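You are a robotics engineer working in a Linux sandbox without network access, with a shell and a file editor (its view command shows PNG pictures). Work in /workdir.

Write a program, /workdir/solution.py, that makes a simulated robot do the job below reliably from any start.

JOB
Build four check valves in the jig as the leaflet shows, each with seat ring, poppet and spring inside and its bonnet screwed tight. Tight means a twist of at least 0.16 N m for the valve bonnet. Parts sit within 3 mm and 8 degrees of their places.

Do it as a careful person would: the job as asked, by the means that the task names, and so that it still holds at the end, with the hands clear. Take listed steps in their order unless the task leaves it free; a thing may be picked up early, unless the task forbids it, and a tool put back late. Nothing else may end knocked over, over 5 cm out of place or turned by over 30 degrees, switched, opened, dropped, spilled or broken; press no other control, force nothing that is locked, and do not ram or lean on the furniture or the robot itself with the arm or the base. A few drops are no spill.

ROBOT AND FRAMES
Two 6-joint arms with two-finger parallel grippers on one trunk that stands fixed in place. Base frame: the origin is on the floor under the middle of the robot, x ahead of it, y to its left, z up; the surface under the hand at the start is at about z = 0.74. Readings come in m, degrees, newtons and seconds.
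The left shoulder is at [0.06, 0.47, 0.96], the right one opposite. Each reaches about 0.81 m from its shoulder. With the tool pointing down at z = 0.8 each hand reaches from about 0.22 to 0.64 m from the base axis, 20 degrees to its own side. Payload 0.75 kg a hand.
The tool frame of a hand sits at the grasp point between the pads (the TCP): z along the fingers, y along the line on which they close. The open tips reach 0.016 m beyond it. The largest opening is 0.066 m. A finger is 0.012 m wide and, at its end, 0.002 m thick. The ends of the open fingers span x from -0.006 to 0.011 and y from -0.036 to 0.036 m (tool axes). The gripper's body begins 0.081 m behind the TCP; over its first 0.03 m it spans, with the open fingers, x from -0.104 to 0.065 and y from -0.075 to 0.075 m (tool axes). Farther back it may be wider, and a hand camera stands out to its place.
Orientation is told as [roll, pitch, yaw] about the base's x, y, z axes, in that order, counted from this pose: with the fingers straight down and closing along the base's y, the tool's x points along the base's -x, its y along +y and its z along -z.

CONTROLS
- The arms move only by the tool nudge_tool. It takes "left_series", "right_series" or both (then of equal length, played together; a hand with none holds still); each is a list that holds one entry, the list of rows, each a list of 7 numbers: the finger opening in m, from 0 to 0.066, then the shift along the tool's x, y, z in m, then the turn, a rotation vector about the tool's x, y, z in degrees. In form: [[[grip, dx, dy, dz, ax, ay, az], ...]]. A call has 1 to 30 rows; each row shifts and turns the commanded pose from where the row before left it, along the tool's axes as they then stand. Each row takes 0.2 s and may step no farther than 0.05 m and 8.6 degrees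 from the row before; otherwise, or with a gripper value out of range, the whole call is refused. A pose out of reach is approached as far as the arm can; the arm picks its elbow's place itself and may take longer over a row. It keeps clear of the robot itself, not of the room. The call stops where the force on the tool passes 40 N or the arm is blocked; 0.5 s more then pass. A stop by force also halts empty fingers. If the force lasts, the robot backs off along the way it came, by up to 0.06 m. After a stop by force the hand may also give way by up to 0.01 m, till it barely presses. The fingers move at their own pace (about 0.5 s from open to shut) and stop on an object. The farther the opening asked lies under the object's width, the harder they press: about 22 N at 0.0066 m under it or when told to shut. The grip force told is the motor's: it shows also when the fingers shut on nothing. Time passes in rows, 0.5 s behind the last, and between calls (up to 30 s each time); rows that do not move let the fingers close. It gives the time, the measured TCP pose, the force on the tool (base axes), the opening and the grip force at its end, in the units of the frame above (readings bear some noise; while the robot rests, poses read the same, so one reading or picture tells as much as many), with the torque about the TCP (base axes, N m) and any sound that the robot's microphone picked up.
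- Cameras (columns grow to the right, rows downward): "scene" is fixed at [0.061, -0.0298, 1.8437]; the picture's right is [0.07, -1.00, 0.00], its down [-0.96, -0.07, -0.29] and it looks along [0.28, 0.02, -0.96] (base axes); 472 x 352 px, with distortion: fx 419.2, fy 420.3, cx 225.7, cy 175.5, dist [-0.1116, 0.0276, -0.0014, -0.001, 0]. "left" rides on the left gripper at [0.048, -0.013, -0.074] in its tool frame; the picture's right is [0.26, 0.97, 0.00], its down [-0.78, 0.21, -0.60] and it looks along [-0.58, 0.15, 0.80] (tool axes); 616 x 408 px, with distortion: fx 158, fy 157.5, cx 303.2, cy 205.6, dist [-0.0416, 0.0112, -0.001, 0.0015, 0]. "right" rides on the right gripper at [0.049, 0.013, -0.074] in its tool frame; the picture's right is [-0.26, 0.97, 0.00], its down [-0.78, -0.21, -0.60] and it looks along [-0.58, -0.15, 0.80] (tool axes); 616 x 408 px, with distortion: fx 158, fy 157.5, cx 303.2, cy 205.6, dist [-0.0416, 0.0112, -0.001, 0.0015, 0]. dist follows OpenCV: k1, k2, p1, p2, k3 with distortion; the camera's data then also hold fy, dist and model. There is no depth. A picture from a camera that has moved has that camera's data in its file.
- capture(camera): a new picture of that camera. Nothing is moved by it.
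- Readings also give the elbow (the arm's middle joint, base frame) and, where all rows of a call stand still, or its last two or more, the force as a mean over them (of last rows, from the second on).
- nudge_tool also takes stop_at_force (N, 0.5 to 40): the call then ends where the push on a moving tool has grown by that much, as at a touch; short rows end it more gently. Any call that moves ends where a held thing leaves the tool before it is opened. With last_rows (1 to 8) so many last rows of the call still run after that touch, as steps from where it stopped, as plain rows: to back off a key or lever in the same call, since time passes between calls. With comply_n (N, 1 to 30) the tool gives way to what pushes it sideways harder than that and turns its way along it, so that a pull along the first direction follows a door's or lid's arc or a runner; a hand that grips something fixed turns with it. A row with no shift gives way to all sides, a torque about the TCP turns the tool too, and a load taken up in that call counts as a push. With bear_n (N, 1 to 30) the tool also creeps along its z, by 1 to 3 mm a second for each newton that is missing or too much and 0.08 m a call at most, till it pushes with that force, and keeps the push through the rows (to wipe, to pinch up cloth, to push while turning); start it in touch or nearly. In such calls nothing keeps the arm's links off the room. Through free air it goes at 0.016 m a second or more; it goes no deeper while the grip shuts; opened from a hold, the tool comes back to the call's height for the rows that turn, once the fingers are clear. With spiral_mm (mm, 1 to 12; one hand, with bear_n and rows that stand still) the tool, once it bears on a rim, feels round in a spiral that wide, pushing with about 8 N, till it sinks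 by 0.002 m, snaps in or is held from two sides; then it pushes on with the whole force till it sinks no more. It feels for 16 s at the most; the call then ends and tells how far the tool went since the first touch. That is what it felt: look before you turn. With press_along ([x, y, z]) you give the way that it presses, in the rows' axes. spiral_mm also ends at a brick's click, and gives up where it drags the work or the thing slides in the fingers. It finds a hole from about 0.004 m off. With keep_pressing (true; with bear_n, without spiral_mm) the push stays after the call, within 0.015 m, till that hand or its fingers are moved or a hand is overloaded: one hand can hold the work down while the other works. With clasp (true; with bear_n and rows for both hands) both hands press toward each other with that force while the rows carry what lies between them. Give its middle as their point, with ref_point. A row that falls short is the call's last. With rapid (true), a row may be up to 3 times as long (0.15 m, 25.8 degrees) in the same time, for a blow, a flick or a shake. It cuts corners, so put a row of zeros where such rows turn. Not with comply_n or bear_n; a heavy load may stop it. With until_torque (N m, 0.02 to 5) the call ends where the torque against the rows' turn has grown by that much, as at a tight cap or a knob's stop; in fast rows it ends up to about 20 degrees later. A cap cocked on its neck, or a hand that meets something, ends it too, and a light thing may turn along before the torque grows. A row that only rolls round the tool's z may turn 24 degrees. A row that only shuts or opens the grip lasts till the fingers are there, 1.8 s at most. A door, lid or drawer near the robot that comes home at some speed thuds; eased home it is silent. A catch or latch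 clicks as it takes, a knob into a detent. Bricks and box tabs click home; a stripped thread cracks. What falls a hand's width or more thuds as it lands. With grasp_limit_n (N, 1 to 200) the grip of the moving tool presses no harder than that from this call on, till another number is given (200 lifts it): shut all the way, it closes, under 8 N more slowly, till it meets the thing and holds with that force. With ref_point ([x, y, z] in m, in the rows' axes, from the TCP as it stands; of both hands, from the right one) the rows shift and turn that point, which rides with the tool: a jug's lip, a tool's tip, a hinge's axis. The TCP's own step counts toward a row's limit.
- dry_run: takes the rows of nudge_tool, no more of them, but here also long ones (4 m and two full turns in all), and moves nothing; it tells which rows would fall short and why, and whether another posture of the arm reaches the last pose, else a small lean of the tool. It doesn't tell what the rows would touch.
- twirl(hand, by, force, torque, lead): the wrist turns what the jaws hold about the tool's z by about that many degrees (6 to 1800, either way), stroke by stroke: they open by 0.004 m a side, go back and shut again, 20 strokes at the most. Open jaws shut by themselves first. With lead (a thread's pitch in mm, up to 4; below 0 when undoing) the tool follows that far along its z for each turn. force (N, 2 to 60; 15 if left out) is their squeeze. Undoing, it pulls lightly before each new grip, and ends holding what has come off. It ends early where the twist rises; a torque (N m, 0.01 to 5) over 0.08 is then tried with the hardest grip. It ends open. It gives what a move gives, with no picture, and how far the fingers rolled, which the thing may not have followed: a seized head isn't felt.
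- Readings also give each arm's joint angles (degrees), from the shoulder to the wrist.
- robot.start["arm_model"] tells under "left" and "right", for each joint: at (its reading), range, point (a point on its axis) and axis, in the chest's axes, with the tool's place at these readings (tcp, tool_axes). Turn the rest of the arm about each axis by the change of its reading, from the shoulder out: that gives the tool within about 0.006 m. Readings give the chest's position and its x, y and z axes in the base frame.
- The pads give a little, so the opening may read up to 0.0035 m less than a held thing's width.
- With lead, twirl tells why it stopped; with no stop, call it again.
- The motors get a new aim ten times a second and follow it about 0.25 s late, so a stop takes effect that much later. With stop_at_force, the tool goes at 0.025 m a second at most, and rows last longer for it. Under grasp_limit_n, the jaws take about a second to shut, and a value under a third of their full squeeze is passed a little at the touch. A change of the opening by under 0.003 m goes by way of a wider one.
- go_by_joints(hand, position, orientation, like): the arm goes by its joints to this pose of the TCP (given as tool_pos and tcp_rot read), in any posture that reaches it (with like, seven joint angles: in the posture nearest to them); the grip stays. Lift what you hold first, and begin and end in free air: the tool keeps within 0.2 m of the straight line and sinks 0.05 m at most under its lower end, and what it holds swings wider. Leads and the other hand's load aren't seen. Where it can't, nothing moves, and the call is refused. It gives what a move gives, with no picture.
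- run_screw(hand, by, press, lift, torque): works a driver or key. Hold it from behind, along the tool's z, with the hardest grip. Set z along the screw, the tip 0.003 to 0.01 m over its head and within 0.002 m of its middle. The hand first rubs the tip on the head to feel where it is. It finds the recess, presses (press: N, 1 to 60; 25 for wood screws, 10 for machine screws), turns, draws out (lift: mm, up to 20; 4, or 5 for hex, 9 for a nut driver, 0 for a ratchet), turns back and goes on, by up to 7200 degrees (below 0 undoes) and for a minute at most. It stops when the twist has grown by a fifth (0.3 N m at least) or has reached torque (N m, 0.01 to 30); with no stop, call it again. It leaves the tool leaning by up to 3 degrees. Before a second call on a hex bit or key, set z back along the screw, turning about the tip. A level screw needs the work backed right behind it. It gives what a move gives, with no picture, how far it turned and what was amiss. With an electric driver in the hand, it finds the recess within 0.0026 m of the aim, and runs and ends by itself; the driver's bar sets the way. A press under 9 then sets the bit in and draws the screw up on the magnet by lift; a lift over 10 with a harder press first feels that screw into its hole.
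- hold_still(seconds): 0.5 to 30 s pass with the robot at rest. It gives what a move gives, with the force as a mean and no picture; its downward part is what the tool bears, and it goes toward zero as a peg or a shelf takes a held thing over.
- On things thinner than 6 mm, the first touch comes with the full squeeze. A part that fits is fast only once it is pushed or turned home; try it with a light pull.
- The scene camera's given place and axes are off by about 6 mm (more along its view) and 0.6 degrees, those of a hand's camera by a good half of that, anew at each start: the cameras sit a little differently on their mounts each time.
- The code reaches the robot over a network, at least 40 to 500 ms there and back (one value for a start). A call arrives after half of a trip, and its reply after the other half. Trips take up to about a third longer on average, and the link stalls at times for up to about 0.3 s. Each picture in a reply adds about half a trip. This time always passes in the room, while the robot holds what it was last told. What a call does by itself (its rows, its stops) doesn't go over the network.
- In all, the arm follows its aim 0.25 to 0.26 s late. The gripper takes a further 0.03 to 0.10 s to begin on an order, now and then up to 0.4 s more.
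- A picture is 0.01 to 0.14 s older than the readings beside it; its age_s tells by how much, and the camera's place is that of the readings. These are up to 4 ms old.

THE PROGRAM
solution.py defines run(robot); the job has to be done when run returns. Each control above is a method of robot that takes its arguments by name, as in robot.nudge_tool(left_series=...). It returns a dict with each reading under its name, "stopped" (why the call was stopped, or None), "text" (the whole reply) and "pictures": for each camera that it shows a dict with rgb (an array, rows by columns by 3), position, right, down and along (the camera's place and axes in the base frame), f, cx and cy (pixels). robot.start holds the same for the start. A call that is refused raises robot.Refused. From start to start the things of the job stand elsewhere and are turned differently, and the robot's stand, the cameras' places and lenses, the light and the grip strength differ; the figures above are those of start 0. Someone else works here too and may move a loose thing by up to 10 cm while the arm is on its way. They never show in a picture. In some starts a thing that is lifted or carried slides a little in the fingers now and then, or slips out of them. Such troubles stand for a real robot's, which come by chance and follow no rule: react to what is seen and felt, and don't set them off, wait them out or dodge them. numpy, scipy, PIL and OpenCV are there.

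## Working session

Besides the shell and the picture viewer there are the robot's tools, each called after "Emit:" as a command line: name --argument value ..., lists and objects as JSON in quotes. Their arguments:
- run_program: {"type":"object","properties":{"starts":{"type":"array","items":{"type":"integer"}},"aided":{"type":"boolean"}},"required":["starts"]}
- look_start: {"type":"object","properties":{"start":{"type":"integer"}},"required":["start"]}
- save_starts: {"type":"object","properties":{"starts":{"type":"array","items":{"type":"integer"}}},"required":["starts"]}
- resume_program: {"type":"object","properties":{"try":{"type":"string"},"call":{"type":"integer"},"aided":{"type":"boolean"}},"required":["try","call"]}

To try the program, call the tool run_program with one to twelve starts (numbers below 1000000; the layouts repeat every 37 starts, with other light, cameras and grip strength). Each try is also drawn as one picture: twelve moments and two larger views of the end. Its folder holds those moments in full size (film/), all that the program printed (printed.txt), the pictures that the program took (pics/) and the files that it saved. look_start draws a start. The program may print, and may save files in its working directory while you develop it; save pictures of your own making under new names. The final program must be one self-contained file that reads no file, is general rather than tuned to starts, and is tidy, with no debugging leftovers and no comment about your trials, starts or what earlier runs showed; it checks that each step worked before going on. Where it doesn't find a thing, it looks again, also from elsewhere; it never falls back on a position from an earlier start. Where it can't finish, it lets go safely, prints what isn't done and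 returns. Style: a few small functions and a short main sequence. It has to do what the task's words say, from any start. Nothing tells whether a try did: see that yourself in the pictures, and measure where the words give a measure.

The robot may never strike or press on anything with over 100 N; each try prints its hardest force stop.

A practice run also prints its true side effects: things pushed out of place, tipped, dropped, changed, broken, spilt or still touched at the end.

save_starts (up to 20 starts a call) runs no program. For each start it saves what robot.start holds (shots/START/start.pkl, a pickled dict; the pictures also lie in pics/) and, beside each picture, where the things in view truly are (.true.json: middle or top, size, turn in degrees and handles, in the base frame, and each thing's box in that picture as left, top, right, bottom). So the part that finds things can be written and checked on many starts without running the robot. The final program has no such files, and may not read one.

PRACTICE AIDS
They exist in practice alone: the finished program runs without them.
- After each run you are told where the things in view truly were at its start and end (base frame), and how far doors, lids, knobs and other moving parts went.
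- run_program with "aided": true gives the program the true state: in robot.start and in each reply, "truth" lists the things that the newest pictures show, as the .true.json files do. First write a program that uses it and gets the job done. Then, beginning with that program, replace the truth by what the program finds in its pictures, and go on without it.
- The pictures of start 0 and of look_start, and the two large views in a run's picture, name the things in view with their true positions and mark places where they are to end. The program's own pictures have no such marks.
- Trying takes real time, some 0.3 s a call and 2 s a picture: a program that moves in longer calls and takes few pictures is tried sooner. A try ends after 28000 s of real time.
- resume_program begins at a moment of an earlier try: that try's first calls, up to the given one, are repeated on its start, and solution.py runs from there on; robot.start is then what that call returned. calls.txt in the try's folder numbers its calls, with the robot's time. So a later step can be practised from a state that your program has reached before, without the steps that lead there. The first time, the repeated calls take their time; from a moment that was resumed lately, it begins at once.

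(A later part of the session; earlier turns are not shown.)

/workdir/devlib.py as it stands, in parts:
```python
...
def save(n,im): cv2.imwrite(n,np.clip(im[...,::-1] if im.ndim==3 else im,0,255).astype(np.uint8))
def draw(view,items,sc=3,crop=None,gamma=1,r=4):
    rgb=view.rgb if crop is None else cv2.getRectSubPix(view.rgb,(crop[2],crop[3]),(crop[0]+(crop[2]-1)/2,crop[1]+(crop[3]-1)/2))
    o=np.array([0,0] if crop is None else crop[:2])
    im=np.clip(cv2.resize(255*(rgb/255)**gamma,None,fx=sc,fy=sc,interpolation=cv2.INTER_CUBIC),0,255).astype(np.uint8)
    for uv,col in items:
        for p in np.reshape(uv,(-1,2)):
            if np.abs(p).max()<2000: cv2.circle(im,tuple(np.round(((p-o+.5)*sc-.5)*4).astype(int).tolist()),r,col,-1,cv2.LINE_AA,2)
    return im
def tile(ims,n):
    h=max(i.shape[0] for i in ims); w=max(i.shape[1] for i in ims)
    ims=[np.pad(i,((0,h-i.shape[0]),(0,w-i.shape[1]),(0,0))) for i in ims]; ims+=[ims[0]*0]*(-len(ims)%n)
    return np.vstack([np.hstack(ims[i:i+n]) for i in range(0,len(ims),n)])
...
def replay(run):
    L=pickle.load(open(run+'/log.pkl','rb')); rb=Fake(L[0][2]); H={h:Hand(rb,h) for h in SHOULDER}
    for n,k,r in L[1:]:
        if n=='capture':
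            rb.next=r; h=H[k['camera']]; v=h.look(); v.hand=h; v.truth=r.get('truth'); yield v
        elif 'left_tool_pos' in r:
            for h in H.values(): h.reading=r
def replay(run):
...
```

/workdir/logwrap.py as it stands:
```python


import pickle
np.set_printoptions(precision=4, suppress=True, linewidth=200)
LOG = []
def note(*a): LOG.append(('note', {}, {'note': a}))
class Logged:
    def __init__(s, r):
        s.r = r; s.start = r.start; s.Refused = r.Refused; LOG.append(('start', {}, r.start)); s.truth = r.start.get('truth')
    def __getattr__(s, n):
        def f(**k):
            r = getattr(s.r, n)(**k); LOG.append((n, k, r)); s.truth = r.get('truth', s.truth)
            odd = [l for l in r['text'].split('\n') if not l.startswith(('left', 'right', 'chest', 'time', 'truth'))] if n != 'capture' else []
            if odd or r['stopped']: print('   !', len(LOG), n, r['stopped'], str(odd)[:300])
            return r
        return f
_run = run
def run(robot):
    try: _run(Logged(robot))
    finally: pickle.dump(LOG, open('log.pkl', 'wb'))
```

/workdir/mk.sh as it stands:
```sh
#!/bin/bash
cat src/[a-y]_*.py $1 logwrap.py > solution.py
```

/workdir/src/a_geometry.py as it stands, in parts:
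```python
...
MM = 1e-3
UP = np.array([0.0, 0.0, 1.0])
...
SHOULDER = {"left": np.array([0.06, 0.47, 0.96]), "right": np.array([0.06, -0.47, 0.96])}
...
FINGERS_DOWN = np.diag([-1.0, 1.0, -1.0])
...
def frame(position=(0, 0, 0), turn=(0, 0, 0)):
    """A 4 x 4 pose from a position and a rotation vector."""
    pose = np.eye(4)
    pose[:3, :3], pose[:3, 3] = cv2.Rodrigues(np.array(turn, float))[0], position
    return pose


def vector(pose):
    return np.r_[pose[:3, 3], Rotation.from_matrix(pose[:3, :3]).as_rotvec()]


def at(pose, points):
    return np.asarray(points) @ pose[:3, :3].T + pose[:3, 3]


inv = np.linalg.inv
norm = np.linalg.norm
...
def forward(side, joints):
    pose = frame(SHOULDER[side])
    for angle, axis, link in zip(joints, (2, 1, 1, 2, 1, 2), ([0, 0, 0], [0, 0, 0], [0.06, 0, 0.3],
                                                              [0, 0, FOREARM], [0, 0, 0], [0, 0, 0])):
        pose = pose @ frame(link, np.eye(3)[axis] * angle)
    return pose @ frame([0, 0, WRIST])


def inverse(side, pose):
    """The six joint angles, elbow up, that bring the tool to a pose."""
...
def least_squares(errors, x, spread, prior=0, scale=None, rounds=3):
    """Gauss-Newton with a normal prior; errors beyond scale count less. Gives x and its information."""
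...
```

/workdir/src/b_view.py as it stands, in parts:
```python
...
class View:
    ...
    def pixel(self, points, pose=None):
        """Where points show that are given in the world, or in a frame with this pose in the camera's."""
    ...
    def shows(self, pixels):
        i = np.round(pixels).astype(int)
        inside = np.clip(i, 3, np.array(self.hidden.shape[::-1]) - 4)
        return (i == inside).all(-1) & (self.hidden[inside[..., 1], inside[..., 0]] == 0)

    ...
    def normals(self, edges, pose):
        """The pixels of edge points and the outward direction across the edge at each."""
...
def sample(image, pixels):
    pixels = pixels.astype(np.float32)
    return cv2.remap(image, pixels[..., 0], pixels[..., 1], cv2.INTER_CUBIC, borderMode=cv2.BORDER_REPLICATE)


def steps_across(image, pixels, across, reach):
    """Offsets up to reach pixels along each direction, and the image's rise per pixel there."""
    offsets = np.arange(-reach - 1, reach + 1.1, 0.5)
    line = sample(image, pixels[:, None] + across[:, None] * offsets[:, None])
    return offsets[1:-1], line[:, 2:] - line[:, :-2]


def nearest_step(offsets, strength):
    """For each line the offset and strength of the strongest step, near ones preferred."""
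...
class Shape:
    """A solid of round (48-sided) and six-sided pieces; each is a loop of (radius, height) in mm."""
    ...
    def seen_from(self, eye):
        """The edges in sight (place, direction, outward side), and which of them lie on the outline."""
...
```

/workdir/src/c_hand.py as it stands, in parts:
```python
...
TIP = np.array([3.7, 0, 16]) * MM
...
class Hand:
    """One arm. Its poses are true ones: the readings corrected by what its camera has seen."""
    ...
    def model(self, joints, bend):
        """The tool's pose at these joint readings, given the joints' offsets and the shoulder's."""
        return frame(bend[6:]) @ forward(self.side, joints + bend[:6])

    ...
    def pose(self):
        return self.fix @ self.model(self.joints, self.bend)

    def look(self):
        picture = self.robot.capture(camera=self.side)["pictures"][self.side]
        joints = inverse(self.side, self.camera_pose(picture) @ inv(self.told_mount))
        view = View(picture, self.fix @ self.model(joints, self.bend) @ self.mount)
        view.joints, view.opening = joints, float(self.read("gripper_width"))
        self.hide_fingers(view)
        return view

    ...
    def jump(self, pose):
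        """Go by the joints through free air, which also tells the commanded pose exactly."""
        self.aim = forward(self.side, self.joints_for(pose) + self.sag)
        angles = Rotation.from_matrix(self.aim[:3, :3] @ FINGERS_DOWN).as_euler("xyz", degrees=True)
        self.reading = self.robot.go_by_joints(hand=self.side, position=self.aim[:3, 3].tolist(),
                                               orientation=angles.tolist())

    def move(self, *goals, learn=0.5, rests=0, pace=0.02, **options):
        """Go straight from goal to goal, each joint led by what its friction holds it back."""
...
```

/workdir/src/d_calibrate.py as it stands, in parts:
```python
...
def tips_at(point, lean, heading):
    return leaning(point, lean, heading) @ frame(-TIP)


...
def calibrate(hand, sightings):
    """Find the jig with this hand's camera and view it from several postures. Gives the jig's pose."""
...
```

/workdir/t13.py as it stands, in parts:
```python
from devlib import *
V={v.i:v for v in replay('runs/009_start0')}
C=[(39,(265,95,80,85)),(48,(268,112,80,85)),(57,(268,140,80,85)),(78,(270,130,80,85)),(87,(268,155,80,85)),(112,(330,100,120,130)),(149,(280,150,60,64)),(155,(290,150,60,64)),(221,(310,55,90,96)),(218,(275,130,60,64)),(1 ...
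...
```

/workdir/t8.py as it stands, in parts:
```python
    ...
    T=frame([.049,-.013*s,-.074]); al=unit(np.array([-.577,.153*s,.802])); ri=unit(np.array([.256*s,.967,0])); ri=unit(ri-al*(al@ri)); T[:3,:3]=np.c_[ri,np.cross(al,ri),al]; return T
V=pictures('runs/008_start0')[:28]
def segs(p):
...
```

View /workdir/v/a.png

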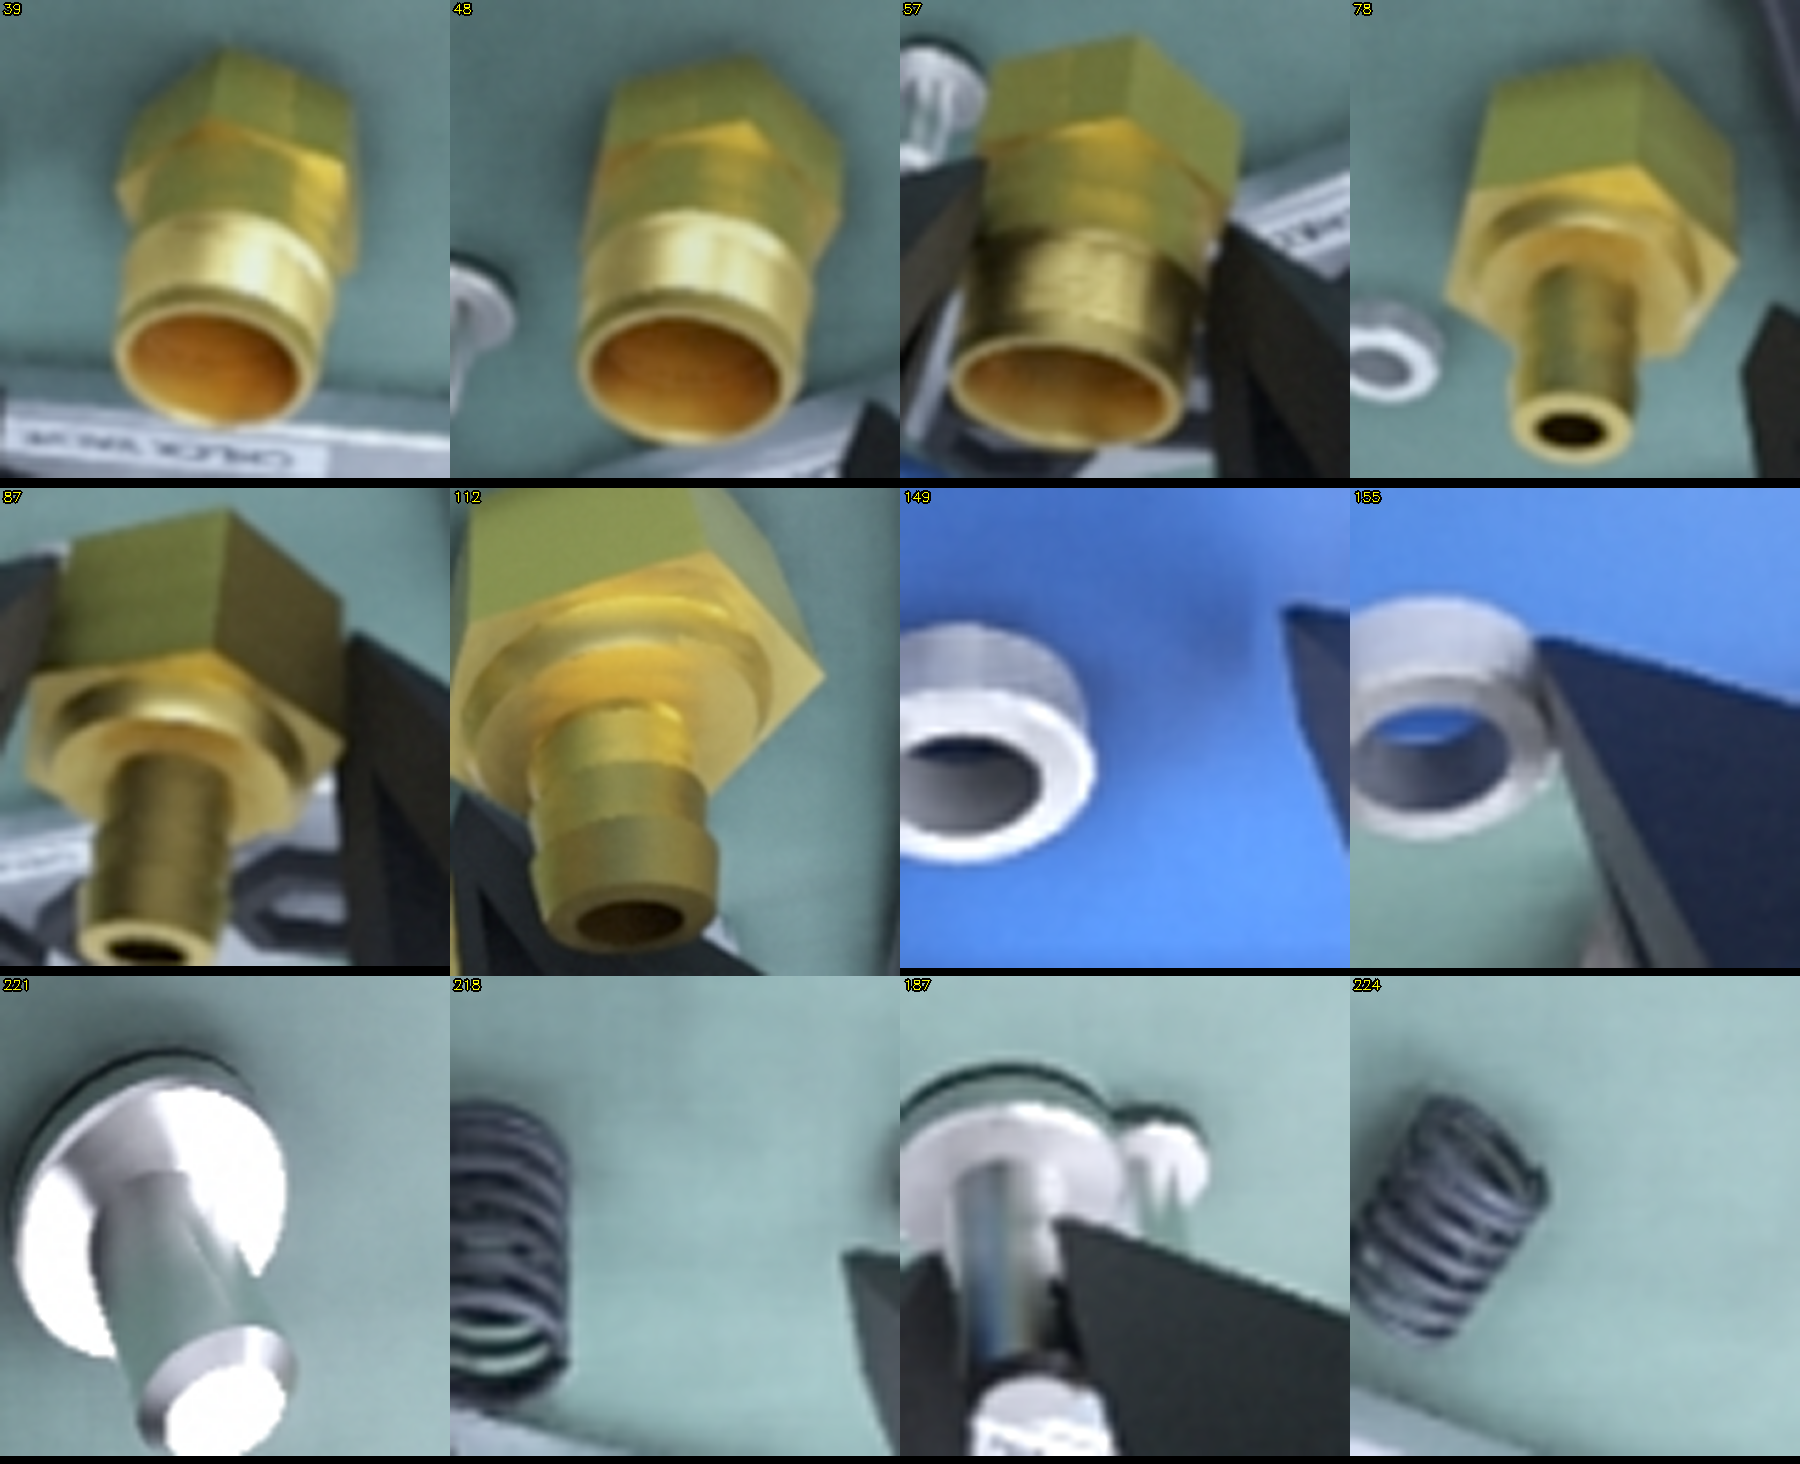

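```bash
cd /workdir && cat > t14.py <<'E'
from devlib import *
V={v.i:v for v in replay('runs/009_start0')}
def strength(v,px,ac,R):
    o,g=steps_across(v.rgb,px,ac,R); return o,norm(g,axis=2)
def search(v,S,P,R):
    T=inv(v.pose)@P; e,_=S.seen_from(inv(T)[:3,3]); px,ac=v.normals(e,T); ok=v.shows(px); px,ac=px[ok],ac[ok]
    o,g=strength(v,px,ac,R*1.5); g=np.minimum(g,30)
    sh=np.mgrid[-R:R+1,-R:R+1].reshape(2,-1).T
    gx,gy=[cv2.Sobel(v.rgb,-1,a,b)/8 for a,b in((1,0),(0,1))]
    uv=px[None]+sh[:,None]; G=norm(sample(gx,uv)*ac[None,:,:1]+sample(gy,uv)*ac[None,:,1:],axis=2); sc=np.minimum(G,20).mean(1); k=sc.argmax()
    z=T[2,3]; return v.pose@frame(np.r_[sh[k]/v.focal*z,0])@T,sc[k]
M={'body':(lambda d:[(6,[(16,0),(16,d[0]),(0,d[0]),(0,0)]),(48,[(d[1],d[0]),(d[1],d[2]),(d[3],d[2]+d[7]),(d[3],40-d[4]),(d[5],40),(d[6],40),(d[6],d[0])])],[12,15,25,14.2,1.5,13.2,11.6,1],[36,39,42,45,48,51,63,96,99,124],[.421,.019,.74],100),
'bonnet':(lambda d:[(6,[(17,0),(17,d[0]),(0,d[0]),(0,0)]),(48,[(d[1],d[0]),(d[1],d[2]-d[7]),(d[8],d[2]),(d[3],d[2]),(d[3],38),(d[4],39.5),(d[5],46),(d[6],46),(d[6],d[0])])],[18,15,23,7.5,8.3,7.3,4.6,2,13],[66,69,72,75,78,81,93,96,105,108,124],[.383,.126,.74],169),
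'ring':(lambda d:[(48,[(10.5,0),(10.5,d[2]-d[1]),(10.5-d[1],d[2]),(d[0],d[2]),(d[0],0)])],[6.5,.5,8],[128,131,134,137,140,149],[.562,-.267,.744],0),
'poppet':(lambda d:[(48,[(d[6],0),(10,d[0]),(10,d[1]),(d[2],d[3]),(d[2],26-d[4]),(d[5],26),(0,26),(0,0)])],[1.5,4.5,4.5,6,1.3,3.3,9],[164,167,170,173,176,181,199,202,205,208],[.396,-.092,.74],0),
'spring':(lambda d:[(48,[(d[0],0),(d[0],d[2]),(d[1],d[2]),(d[1],0)])],[8,6,21],[196,199,202,205,208,218,167,170],[.439,-.078,.74],0)}
ims=[]
for name,(mk,d,ids,p,yaw) in M.items():
    d=np.array(d,float); d0=d.copy(); S=Shape(*mk(d)); obs=[]
    for i in ids:
        v=V[i]; q=np.array(p)+[.006,-.008,0]
        if name=='poppet' and i>190: q=np.array([.389,-.083,.74])+[.006,-.008,0]
        P,sc=max((search(v,S,frame(q,UP*np.radians(yaw+a)),9) for a in ((-8,-4,0,4,8) if yaw else (0,))),key=lambda c:c[1]); obs.append([v,P])
    for R in (3,2,2,1.5,1.5,1.5):
        S=Shape(*mk(d)); dS=[Shape(*mk(d+e)).points for e in np.eye(len(d))*1e-3]; dS=np.array([(a-S.points)/1e-3 if a.shape==S.points.shape else 0*S.points for a in dS]); data=[]
        for v,P in obs:
            T=inv(v.pose)@P; e,rim=S.seen_from(inv(T)[:3,3]); px,ac=v.normals(e,T); ok=v.shows(px)&(rim|(name!='spring')); e,px,ac=e[ok],px[ok],ac[ok]
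            idx=[np.argmin(np.abs(S.points-a).sum(1)) for a in e[:,:3]]
            o,b=nearest_step(*strength(v,px,ac,R)); data.append((v,P,idx,px+ac*o[:,None],ac,np.clip(b/15-.3,0,1)))
        n=len(d)
        def f(x):
            pts=S.points+np.tensordot(x[:n],dS,1)
            return np.concatenate([w*((v.pixel(pts[idx],inv(v.pose)@P@frame(y[:3],UP*y[3]))-tg)*ac).sum(1)/.5 for (v,P,idx,tg,ac,w),y in zip(data,x[n:].reshape(-1,4))])
        x,_=least_squares(f,np.zeros(n+4*len(obs)),np.r_[[.3]*n,np.tile([.003,.003,.002,.05 if yaw else 1e-6],len(obs))],scale=.6)
        d=d+x[:n]
        for o,y in zip(obs,x[n:].reshape(-1,4)): o[1]=o[1]@frame(y[:3],UP*y[3])
    print(name,d.round(2),np.median(np.abs(f(x)))*.5)
    for (v,P) in obs: print('  ',v.i,((P[:3,3]-p)*1e3).round(1),np.degrees(vector(P)[5]).round(1))
    for v,P,idx,tg,ac,w in data[1:6:2]+data[-1:]:
        c=v.pixel(at(P,S.points)); lo,hi=c.min(0),c.max(0); s=int((hi-lo).max()+12); m=((lo+hi-s)/2).astype(int)
        ims.append(draw(v,[(v.pixel(at(P,S.points[idx])),(255,0,0))],330/s,(m[0],m[1],s,s),r=3))
save('v/a.png',tile(ims,4))
E
python3 t14.py
```

```text
body [13.99 14.93 26.72 14.1   1.95 13.34 11.52 -1.8 ] 0.1324782558834093
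   36 [ 8.3 -4.5 -1.1] 98.6
   39 [ 8.2 -3.3 -2.3] 99.9
   42 [ 8.  -3.9 -0.8] 100.1
   45 [ 7.9 -3.8 -1.7] 99.7
   48 [ 7.8 -3.9 -1.5] 99.7
   51 [ 8.2 -3.1 -1.8] 99.4
   63 [  3.5 -10.9  -1.6] 100.2
   96 [ 3.9 -9.5 -0.1] 100.6
   99 [  9.1 -15.6   9. ] 90.4
   124 [  1.2 -14.7  14.7] 94.8
bonnet [22.07 15.2  25.61  7.18  7.51  6.93  4.14  2.71 13.39] 0.2042187177144381
   66 [ 9.4 -3.4 -0.7] 168.3
   69 [ 8.6 -1.8 -0.7] 168.3
   72 [ 9.4 -2.3 -0. ] 167.7
   75 [ 8.9 -2.7 -1. ] 168.6
   78 [ 9.4 -2.1 -0.6] 168.9
   81 [ 8.2 -1.1  1.5] 168.9
   93 [ 8.5 -9.3 -0.8] 170.6
   96 [ 8.1 -9.1 -0.7] 171.2
   105 [ 7.9 -8.8 -1.3] 171.1
   108 [ 8.  -7.9 -0.5] 171.1
   124 [ 3.7 -9.1 -1.1] 167.6
ring [6.09 0.01 6.64] 0.15911503159849472
   128 [  5.8 -10.6  -1.8] -0.0
   131 [  5.5 -10.5  -1.3] 0.0
   134 [  6.  -10.7  -1.5] 0.0
   137 [  5.6 -10.7  -1.3] -0.0
   140 [  5.5 -10.4  -1. ] 0.0
   149 [ 3.8 -6.9 -0.6] -0.0
poppet [0.79 5.41 4.62 5.62 2.38 3.49 9.25] 0.2150978273679054
   164 [ 7.5 -7.7 -0.1] -0.0
   167 [ 6.9 -9.7  1.4] -0.0
   170 [ 5.5 -7.1  1.2] -0.0
   173 [ 6.6 -8.1  0.9] 0.0
   176 [ 6.5 -8.3  0.4] -0.0
   181 [ 4.7 -7.1  0.3] -0.0
   199 [ 1.2 -0.5  0.9] 0.0
   202 [0.  1.7 1.1] 0.0
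   205 [0.8 0.8 0.9] 0.0
   208 [0.5 1.  0.4] 0.0
spring [ 7.73  5.64 18.94] 0.1549545141551538
   196 [ 9.4 -7.5 -2.4] 0.0
   199 [ 8.3 -7.8 -1.2] 0.0
   202 [ 9.2 -7.8 -1.7] 0.0
   205 [ 9.1 -7.4 -2.2] -0.0
   208 [ 7.8 -8.   0.5] -0.0
   218 [ 7.7 -7.6  2.9] 0.0
   167 [ 8.5 -7.8 -0.4] 0.0
   170 [ 9.5 -6.9 -1.2] 0.0
```

View /workdir/v/a.png

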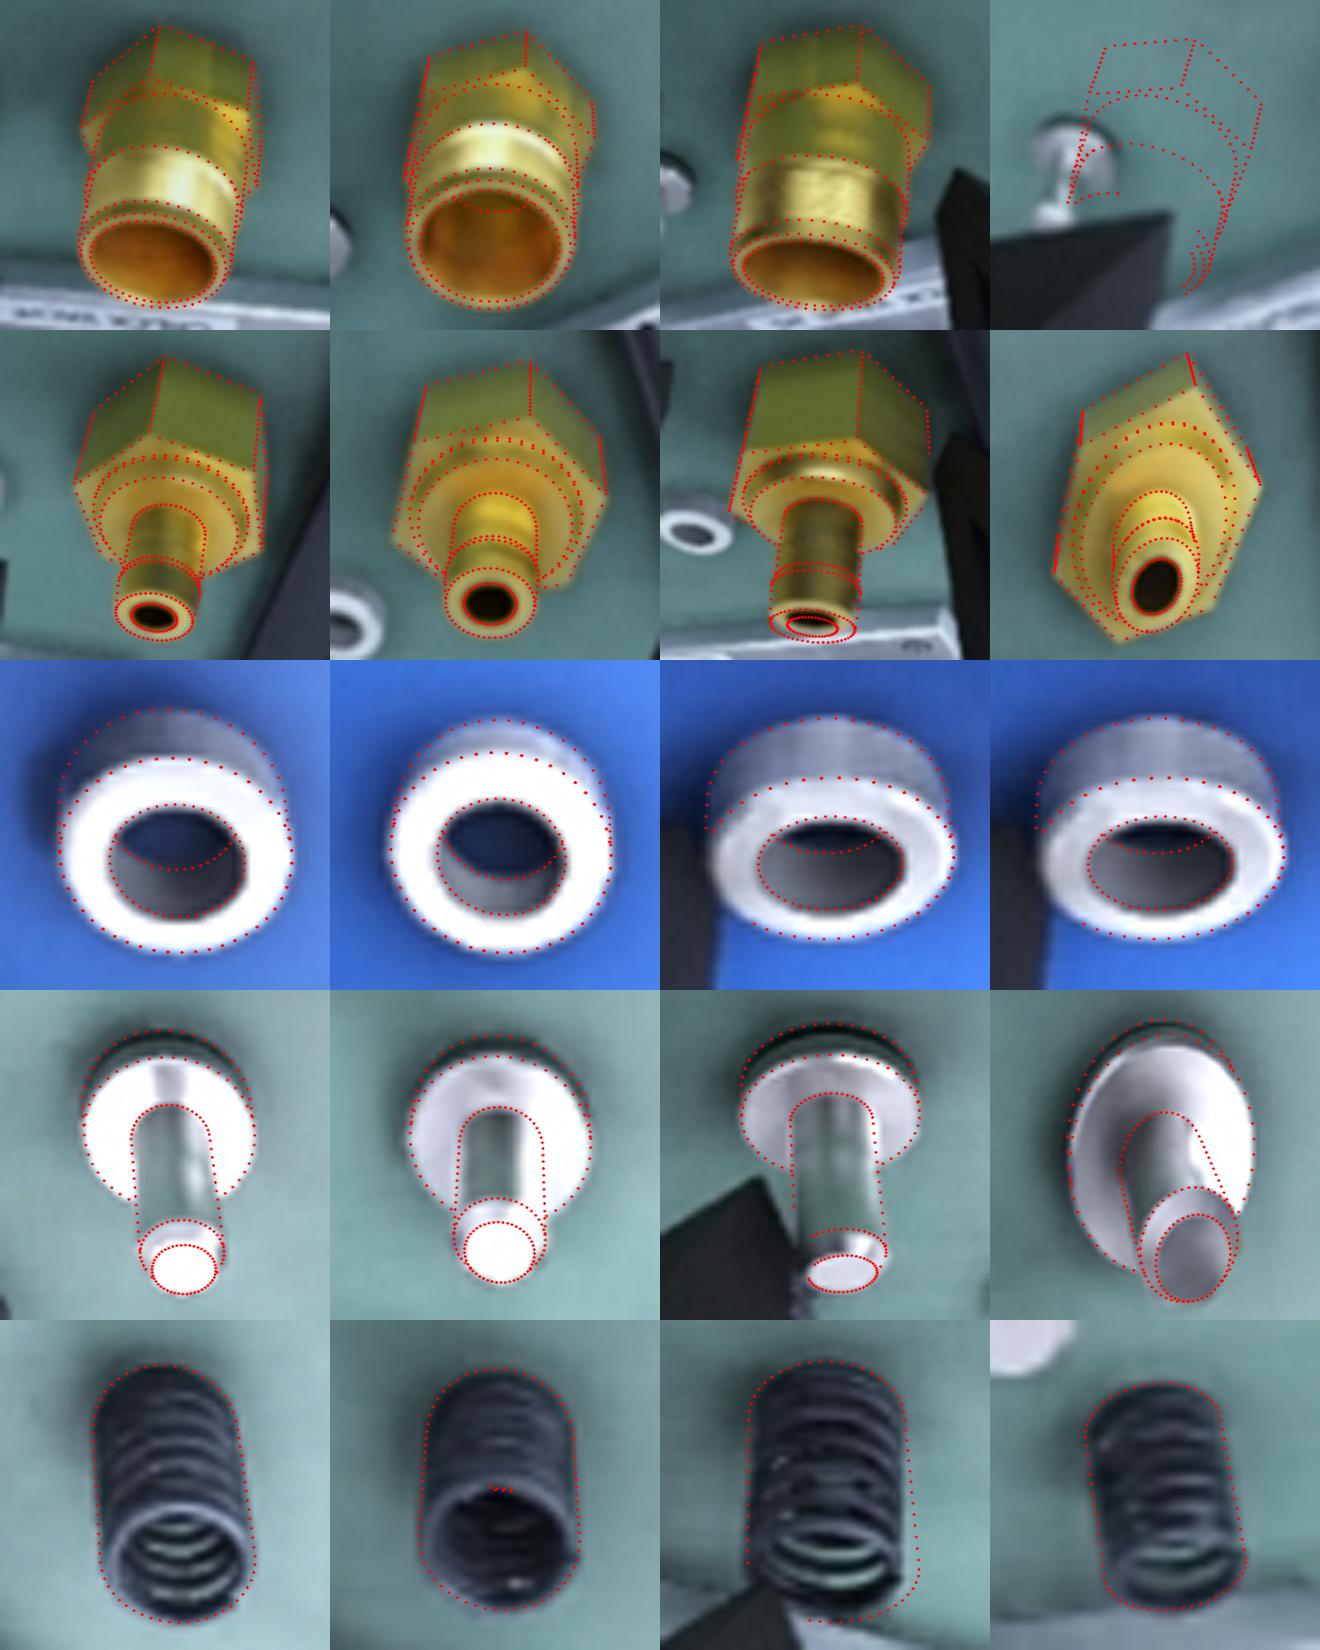

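```bash
cd /workdir && cat > t15.py <<'E'
from devlib import *
V=list(replay('runs/008_start0')); L=pickle.load(open('runs/008_start0/log.pkl','rb')); ims=[]
for v in V[28:]:
    r=[r for n,k,r in L[:v.i] if 'right_tool_pos' in r][-1]
    T=frame(r['right_tool_pos']); T[:3,:3]=Rotation.from_euler('xyz',r['right_tcp_rot'],degrees=True).as_matrix()@FINGERS_DOWN
    h=v.hand; h.bend=np.r_[np.radians([-.15,.23,-.24,-1.91,-4.12,3.36]),0,.0026,.0026]; v.pose=h.model(v.joints,h.bend)@h.mount
    T=frame([0,-.0026,.0008])@forward('right',inverse('right',T)+np.radians([-.5,0,.21,-1.11,-.97,1.18]))
    box=np.vstack([np.linspace(a,b,30) for z in(-81,-111) for a,b in(((-104,-75,z),(65,-75,z)),((-104,75,z),(65,75,z)),((-104,-75,z),(-104,75,z)),((65,-75,z),(65,75,z)))])*MM
    mid=np.vstack([np.linspace((-110,0,z),(70,0,z),19) for z in (-81,-111,-141)])*MM
    ims.append(draw(v,[(v.pixel(at(T,box)),(255,0,0)),(v.pixel(at(T,mid)),(0,255,0)),(v.pixel(at(T,[[.049,.013,-.074],TIP])),(0,0,255))],3.2,(170,130,250,260),.45,r=6))
save('v/a.png',tile(ims,2))
E
python3 t15.py; ls runs/009_start0/film
```

```text
00_0s.png
01_20s.png
02_33s.png
03_52s.png
04_70s.png
05_84s.png
06_99s.png
07_110s.png
08_135s.png
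09_162s.png
10_180s.png
11_209s.png
```

View /workdir/v/a.png

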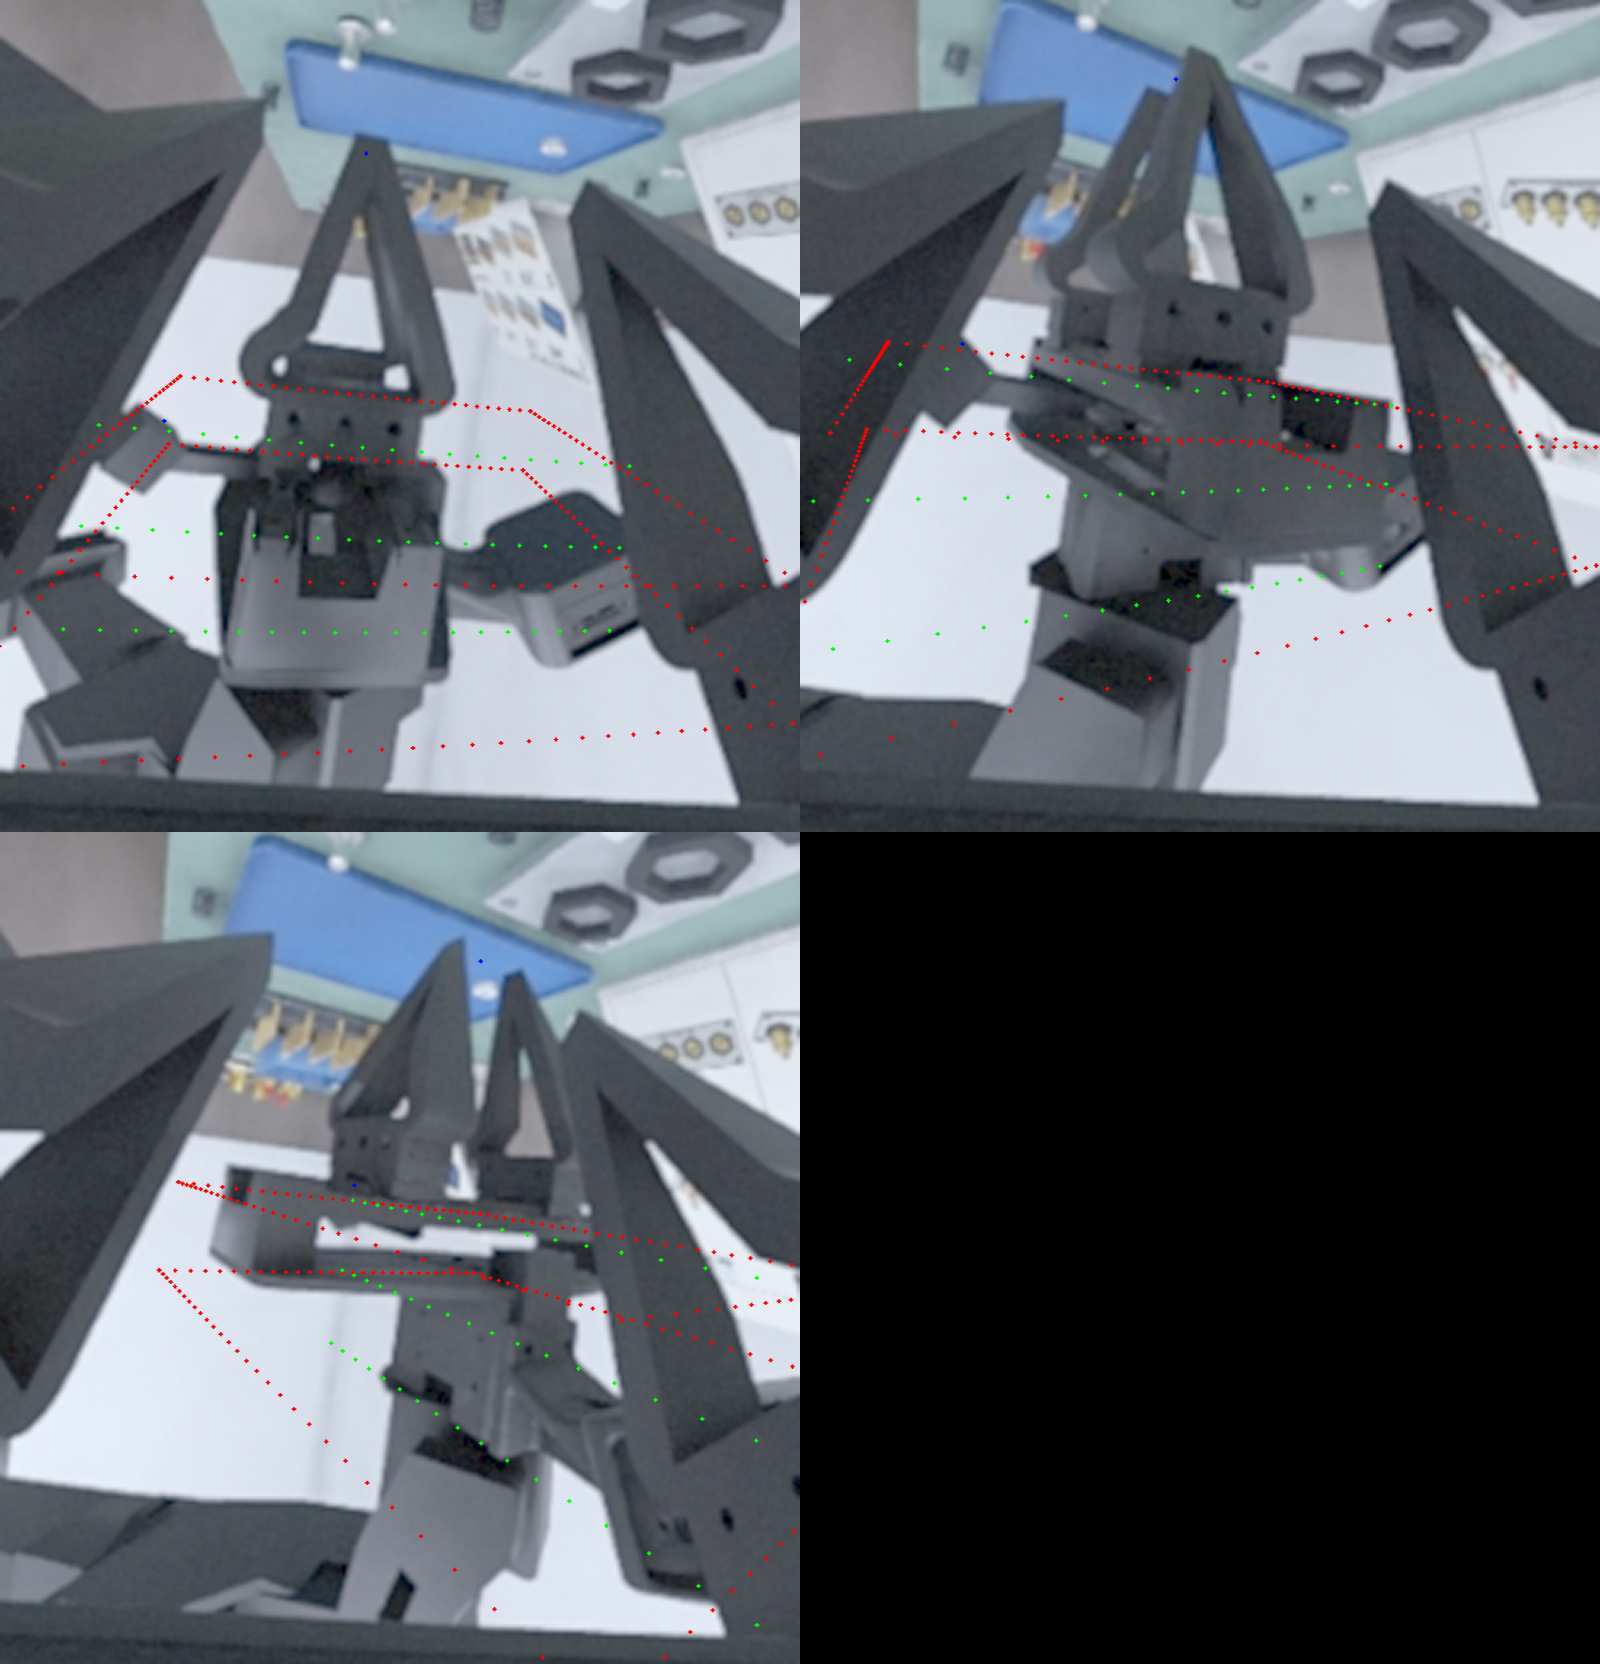

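View /workdir/runs/009_start0/film.png

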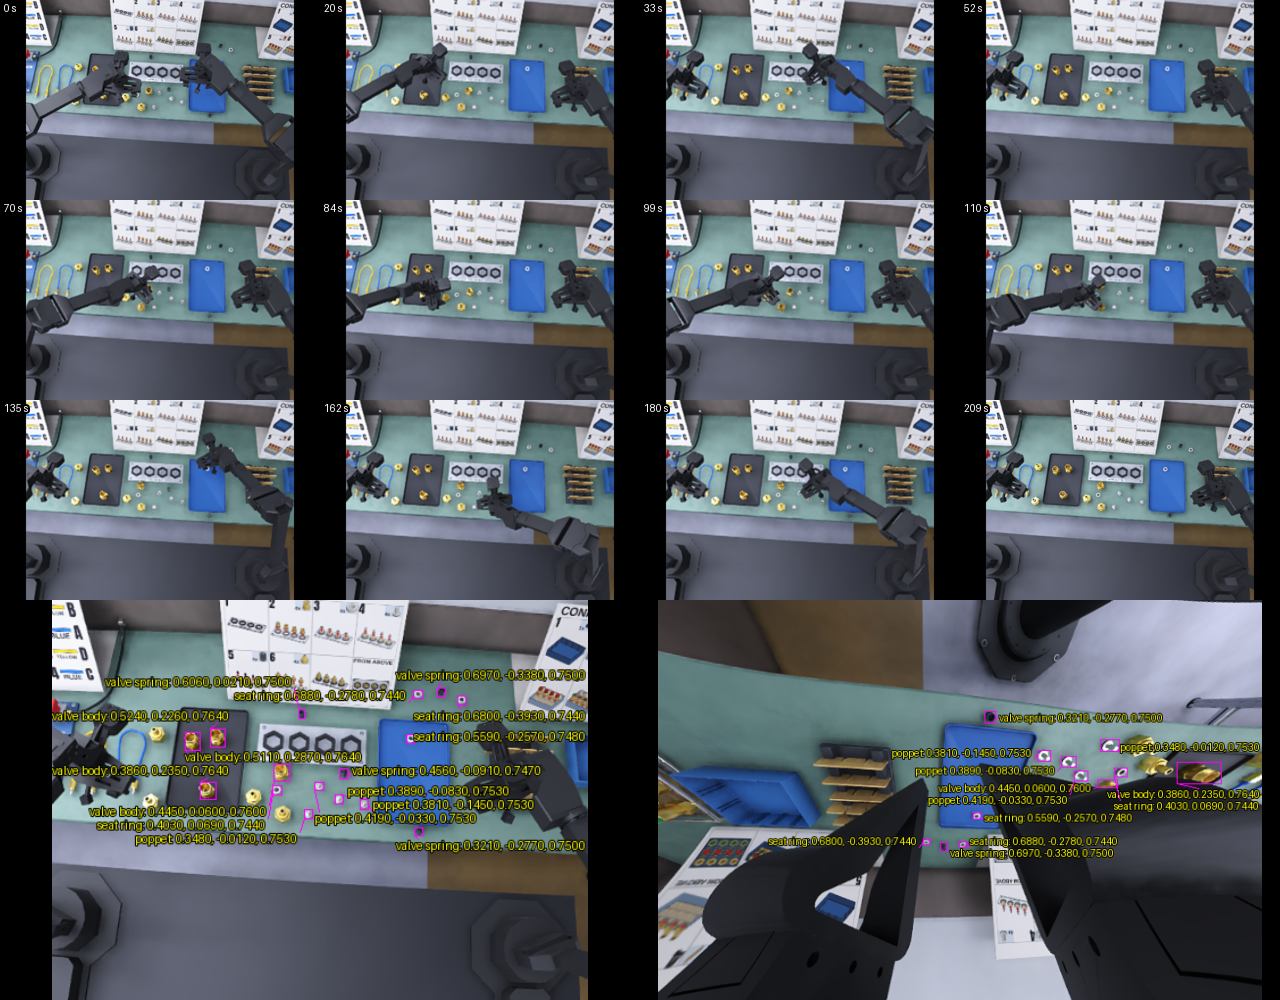

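```bash
cd /workdir && cat > e5.py <<'E'
def park(h): h.move(tips_at([.33,.36*h.sign,.97],0,-20*h.sign))
def run(robot):
    H={s:Hand(robot,s) for s in SHOULDER}; S=[]
    for h in H.values(): h.jump(tips_at([.33,.36*h.sign,.97],0,-20*h.sign))
    for h in H.values():
        jig=calibrate(h,S); h.grip=0
        for x,y,lean,hd in ((.48,.1,20,-10),(.33,.1,8,-10),(.33,.36,8,0),(.47,.36,15,0),(.61,.36,24,0)):
            h.move(tips_at([x,y*h.sign,.94],lean,hd*h.sign),rests=1); note('survey'); h.look()
        park(h)
    note('cal',{s:(h.bend,h.mount) for s,h in H.items()},jig); print('jig',vector(jig),len(S))
E
./mk.sh e5.py
```

```text
(no output)
```

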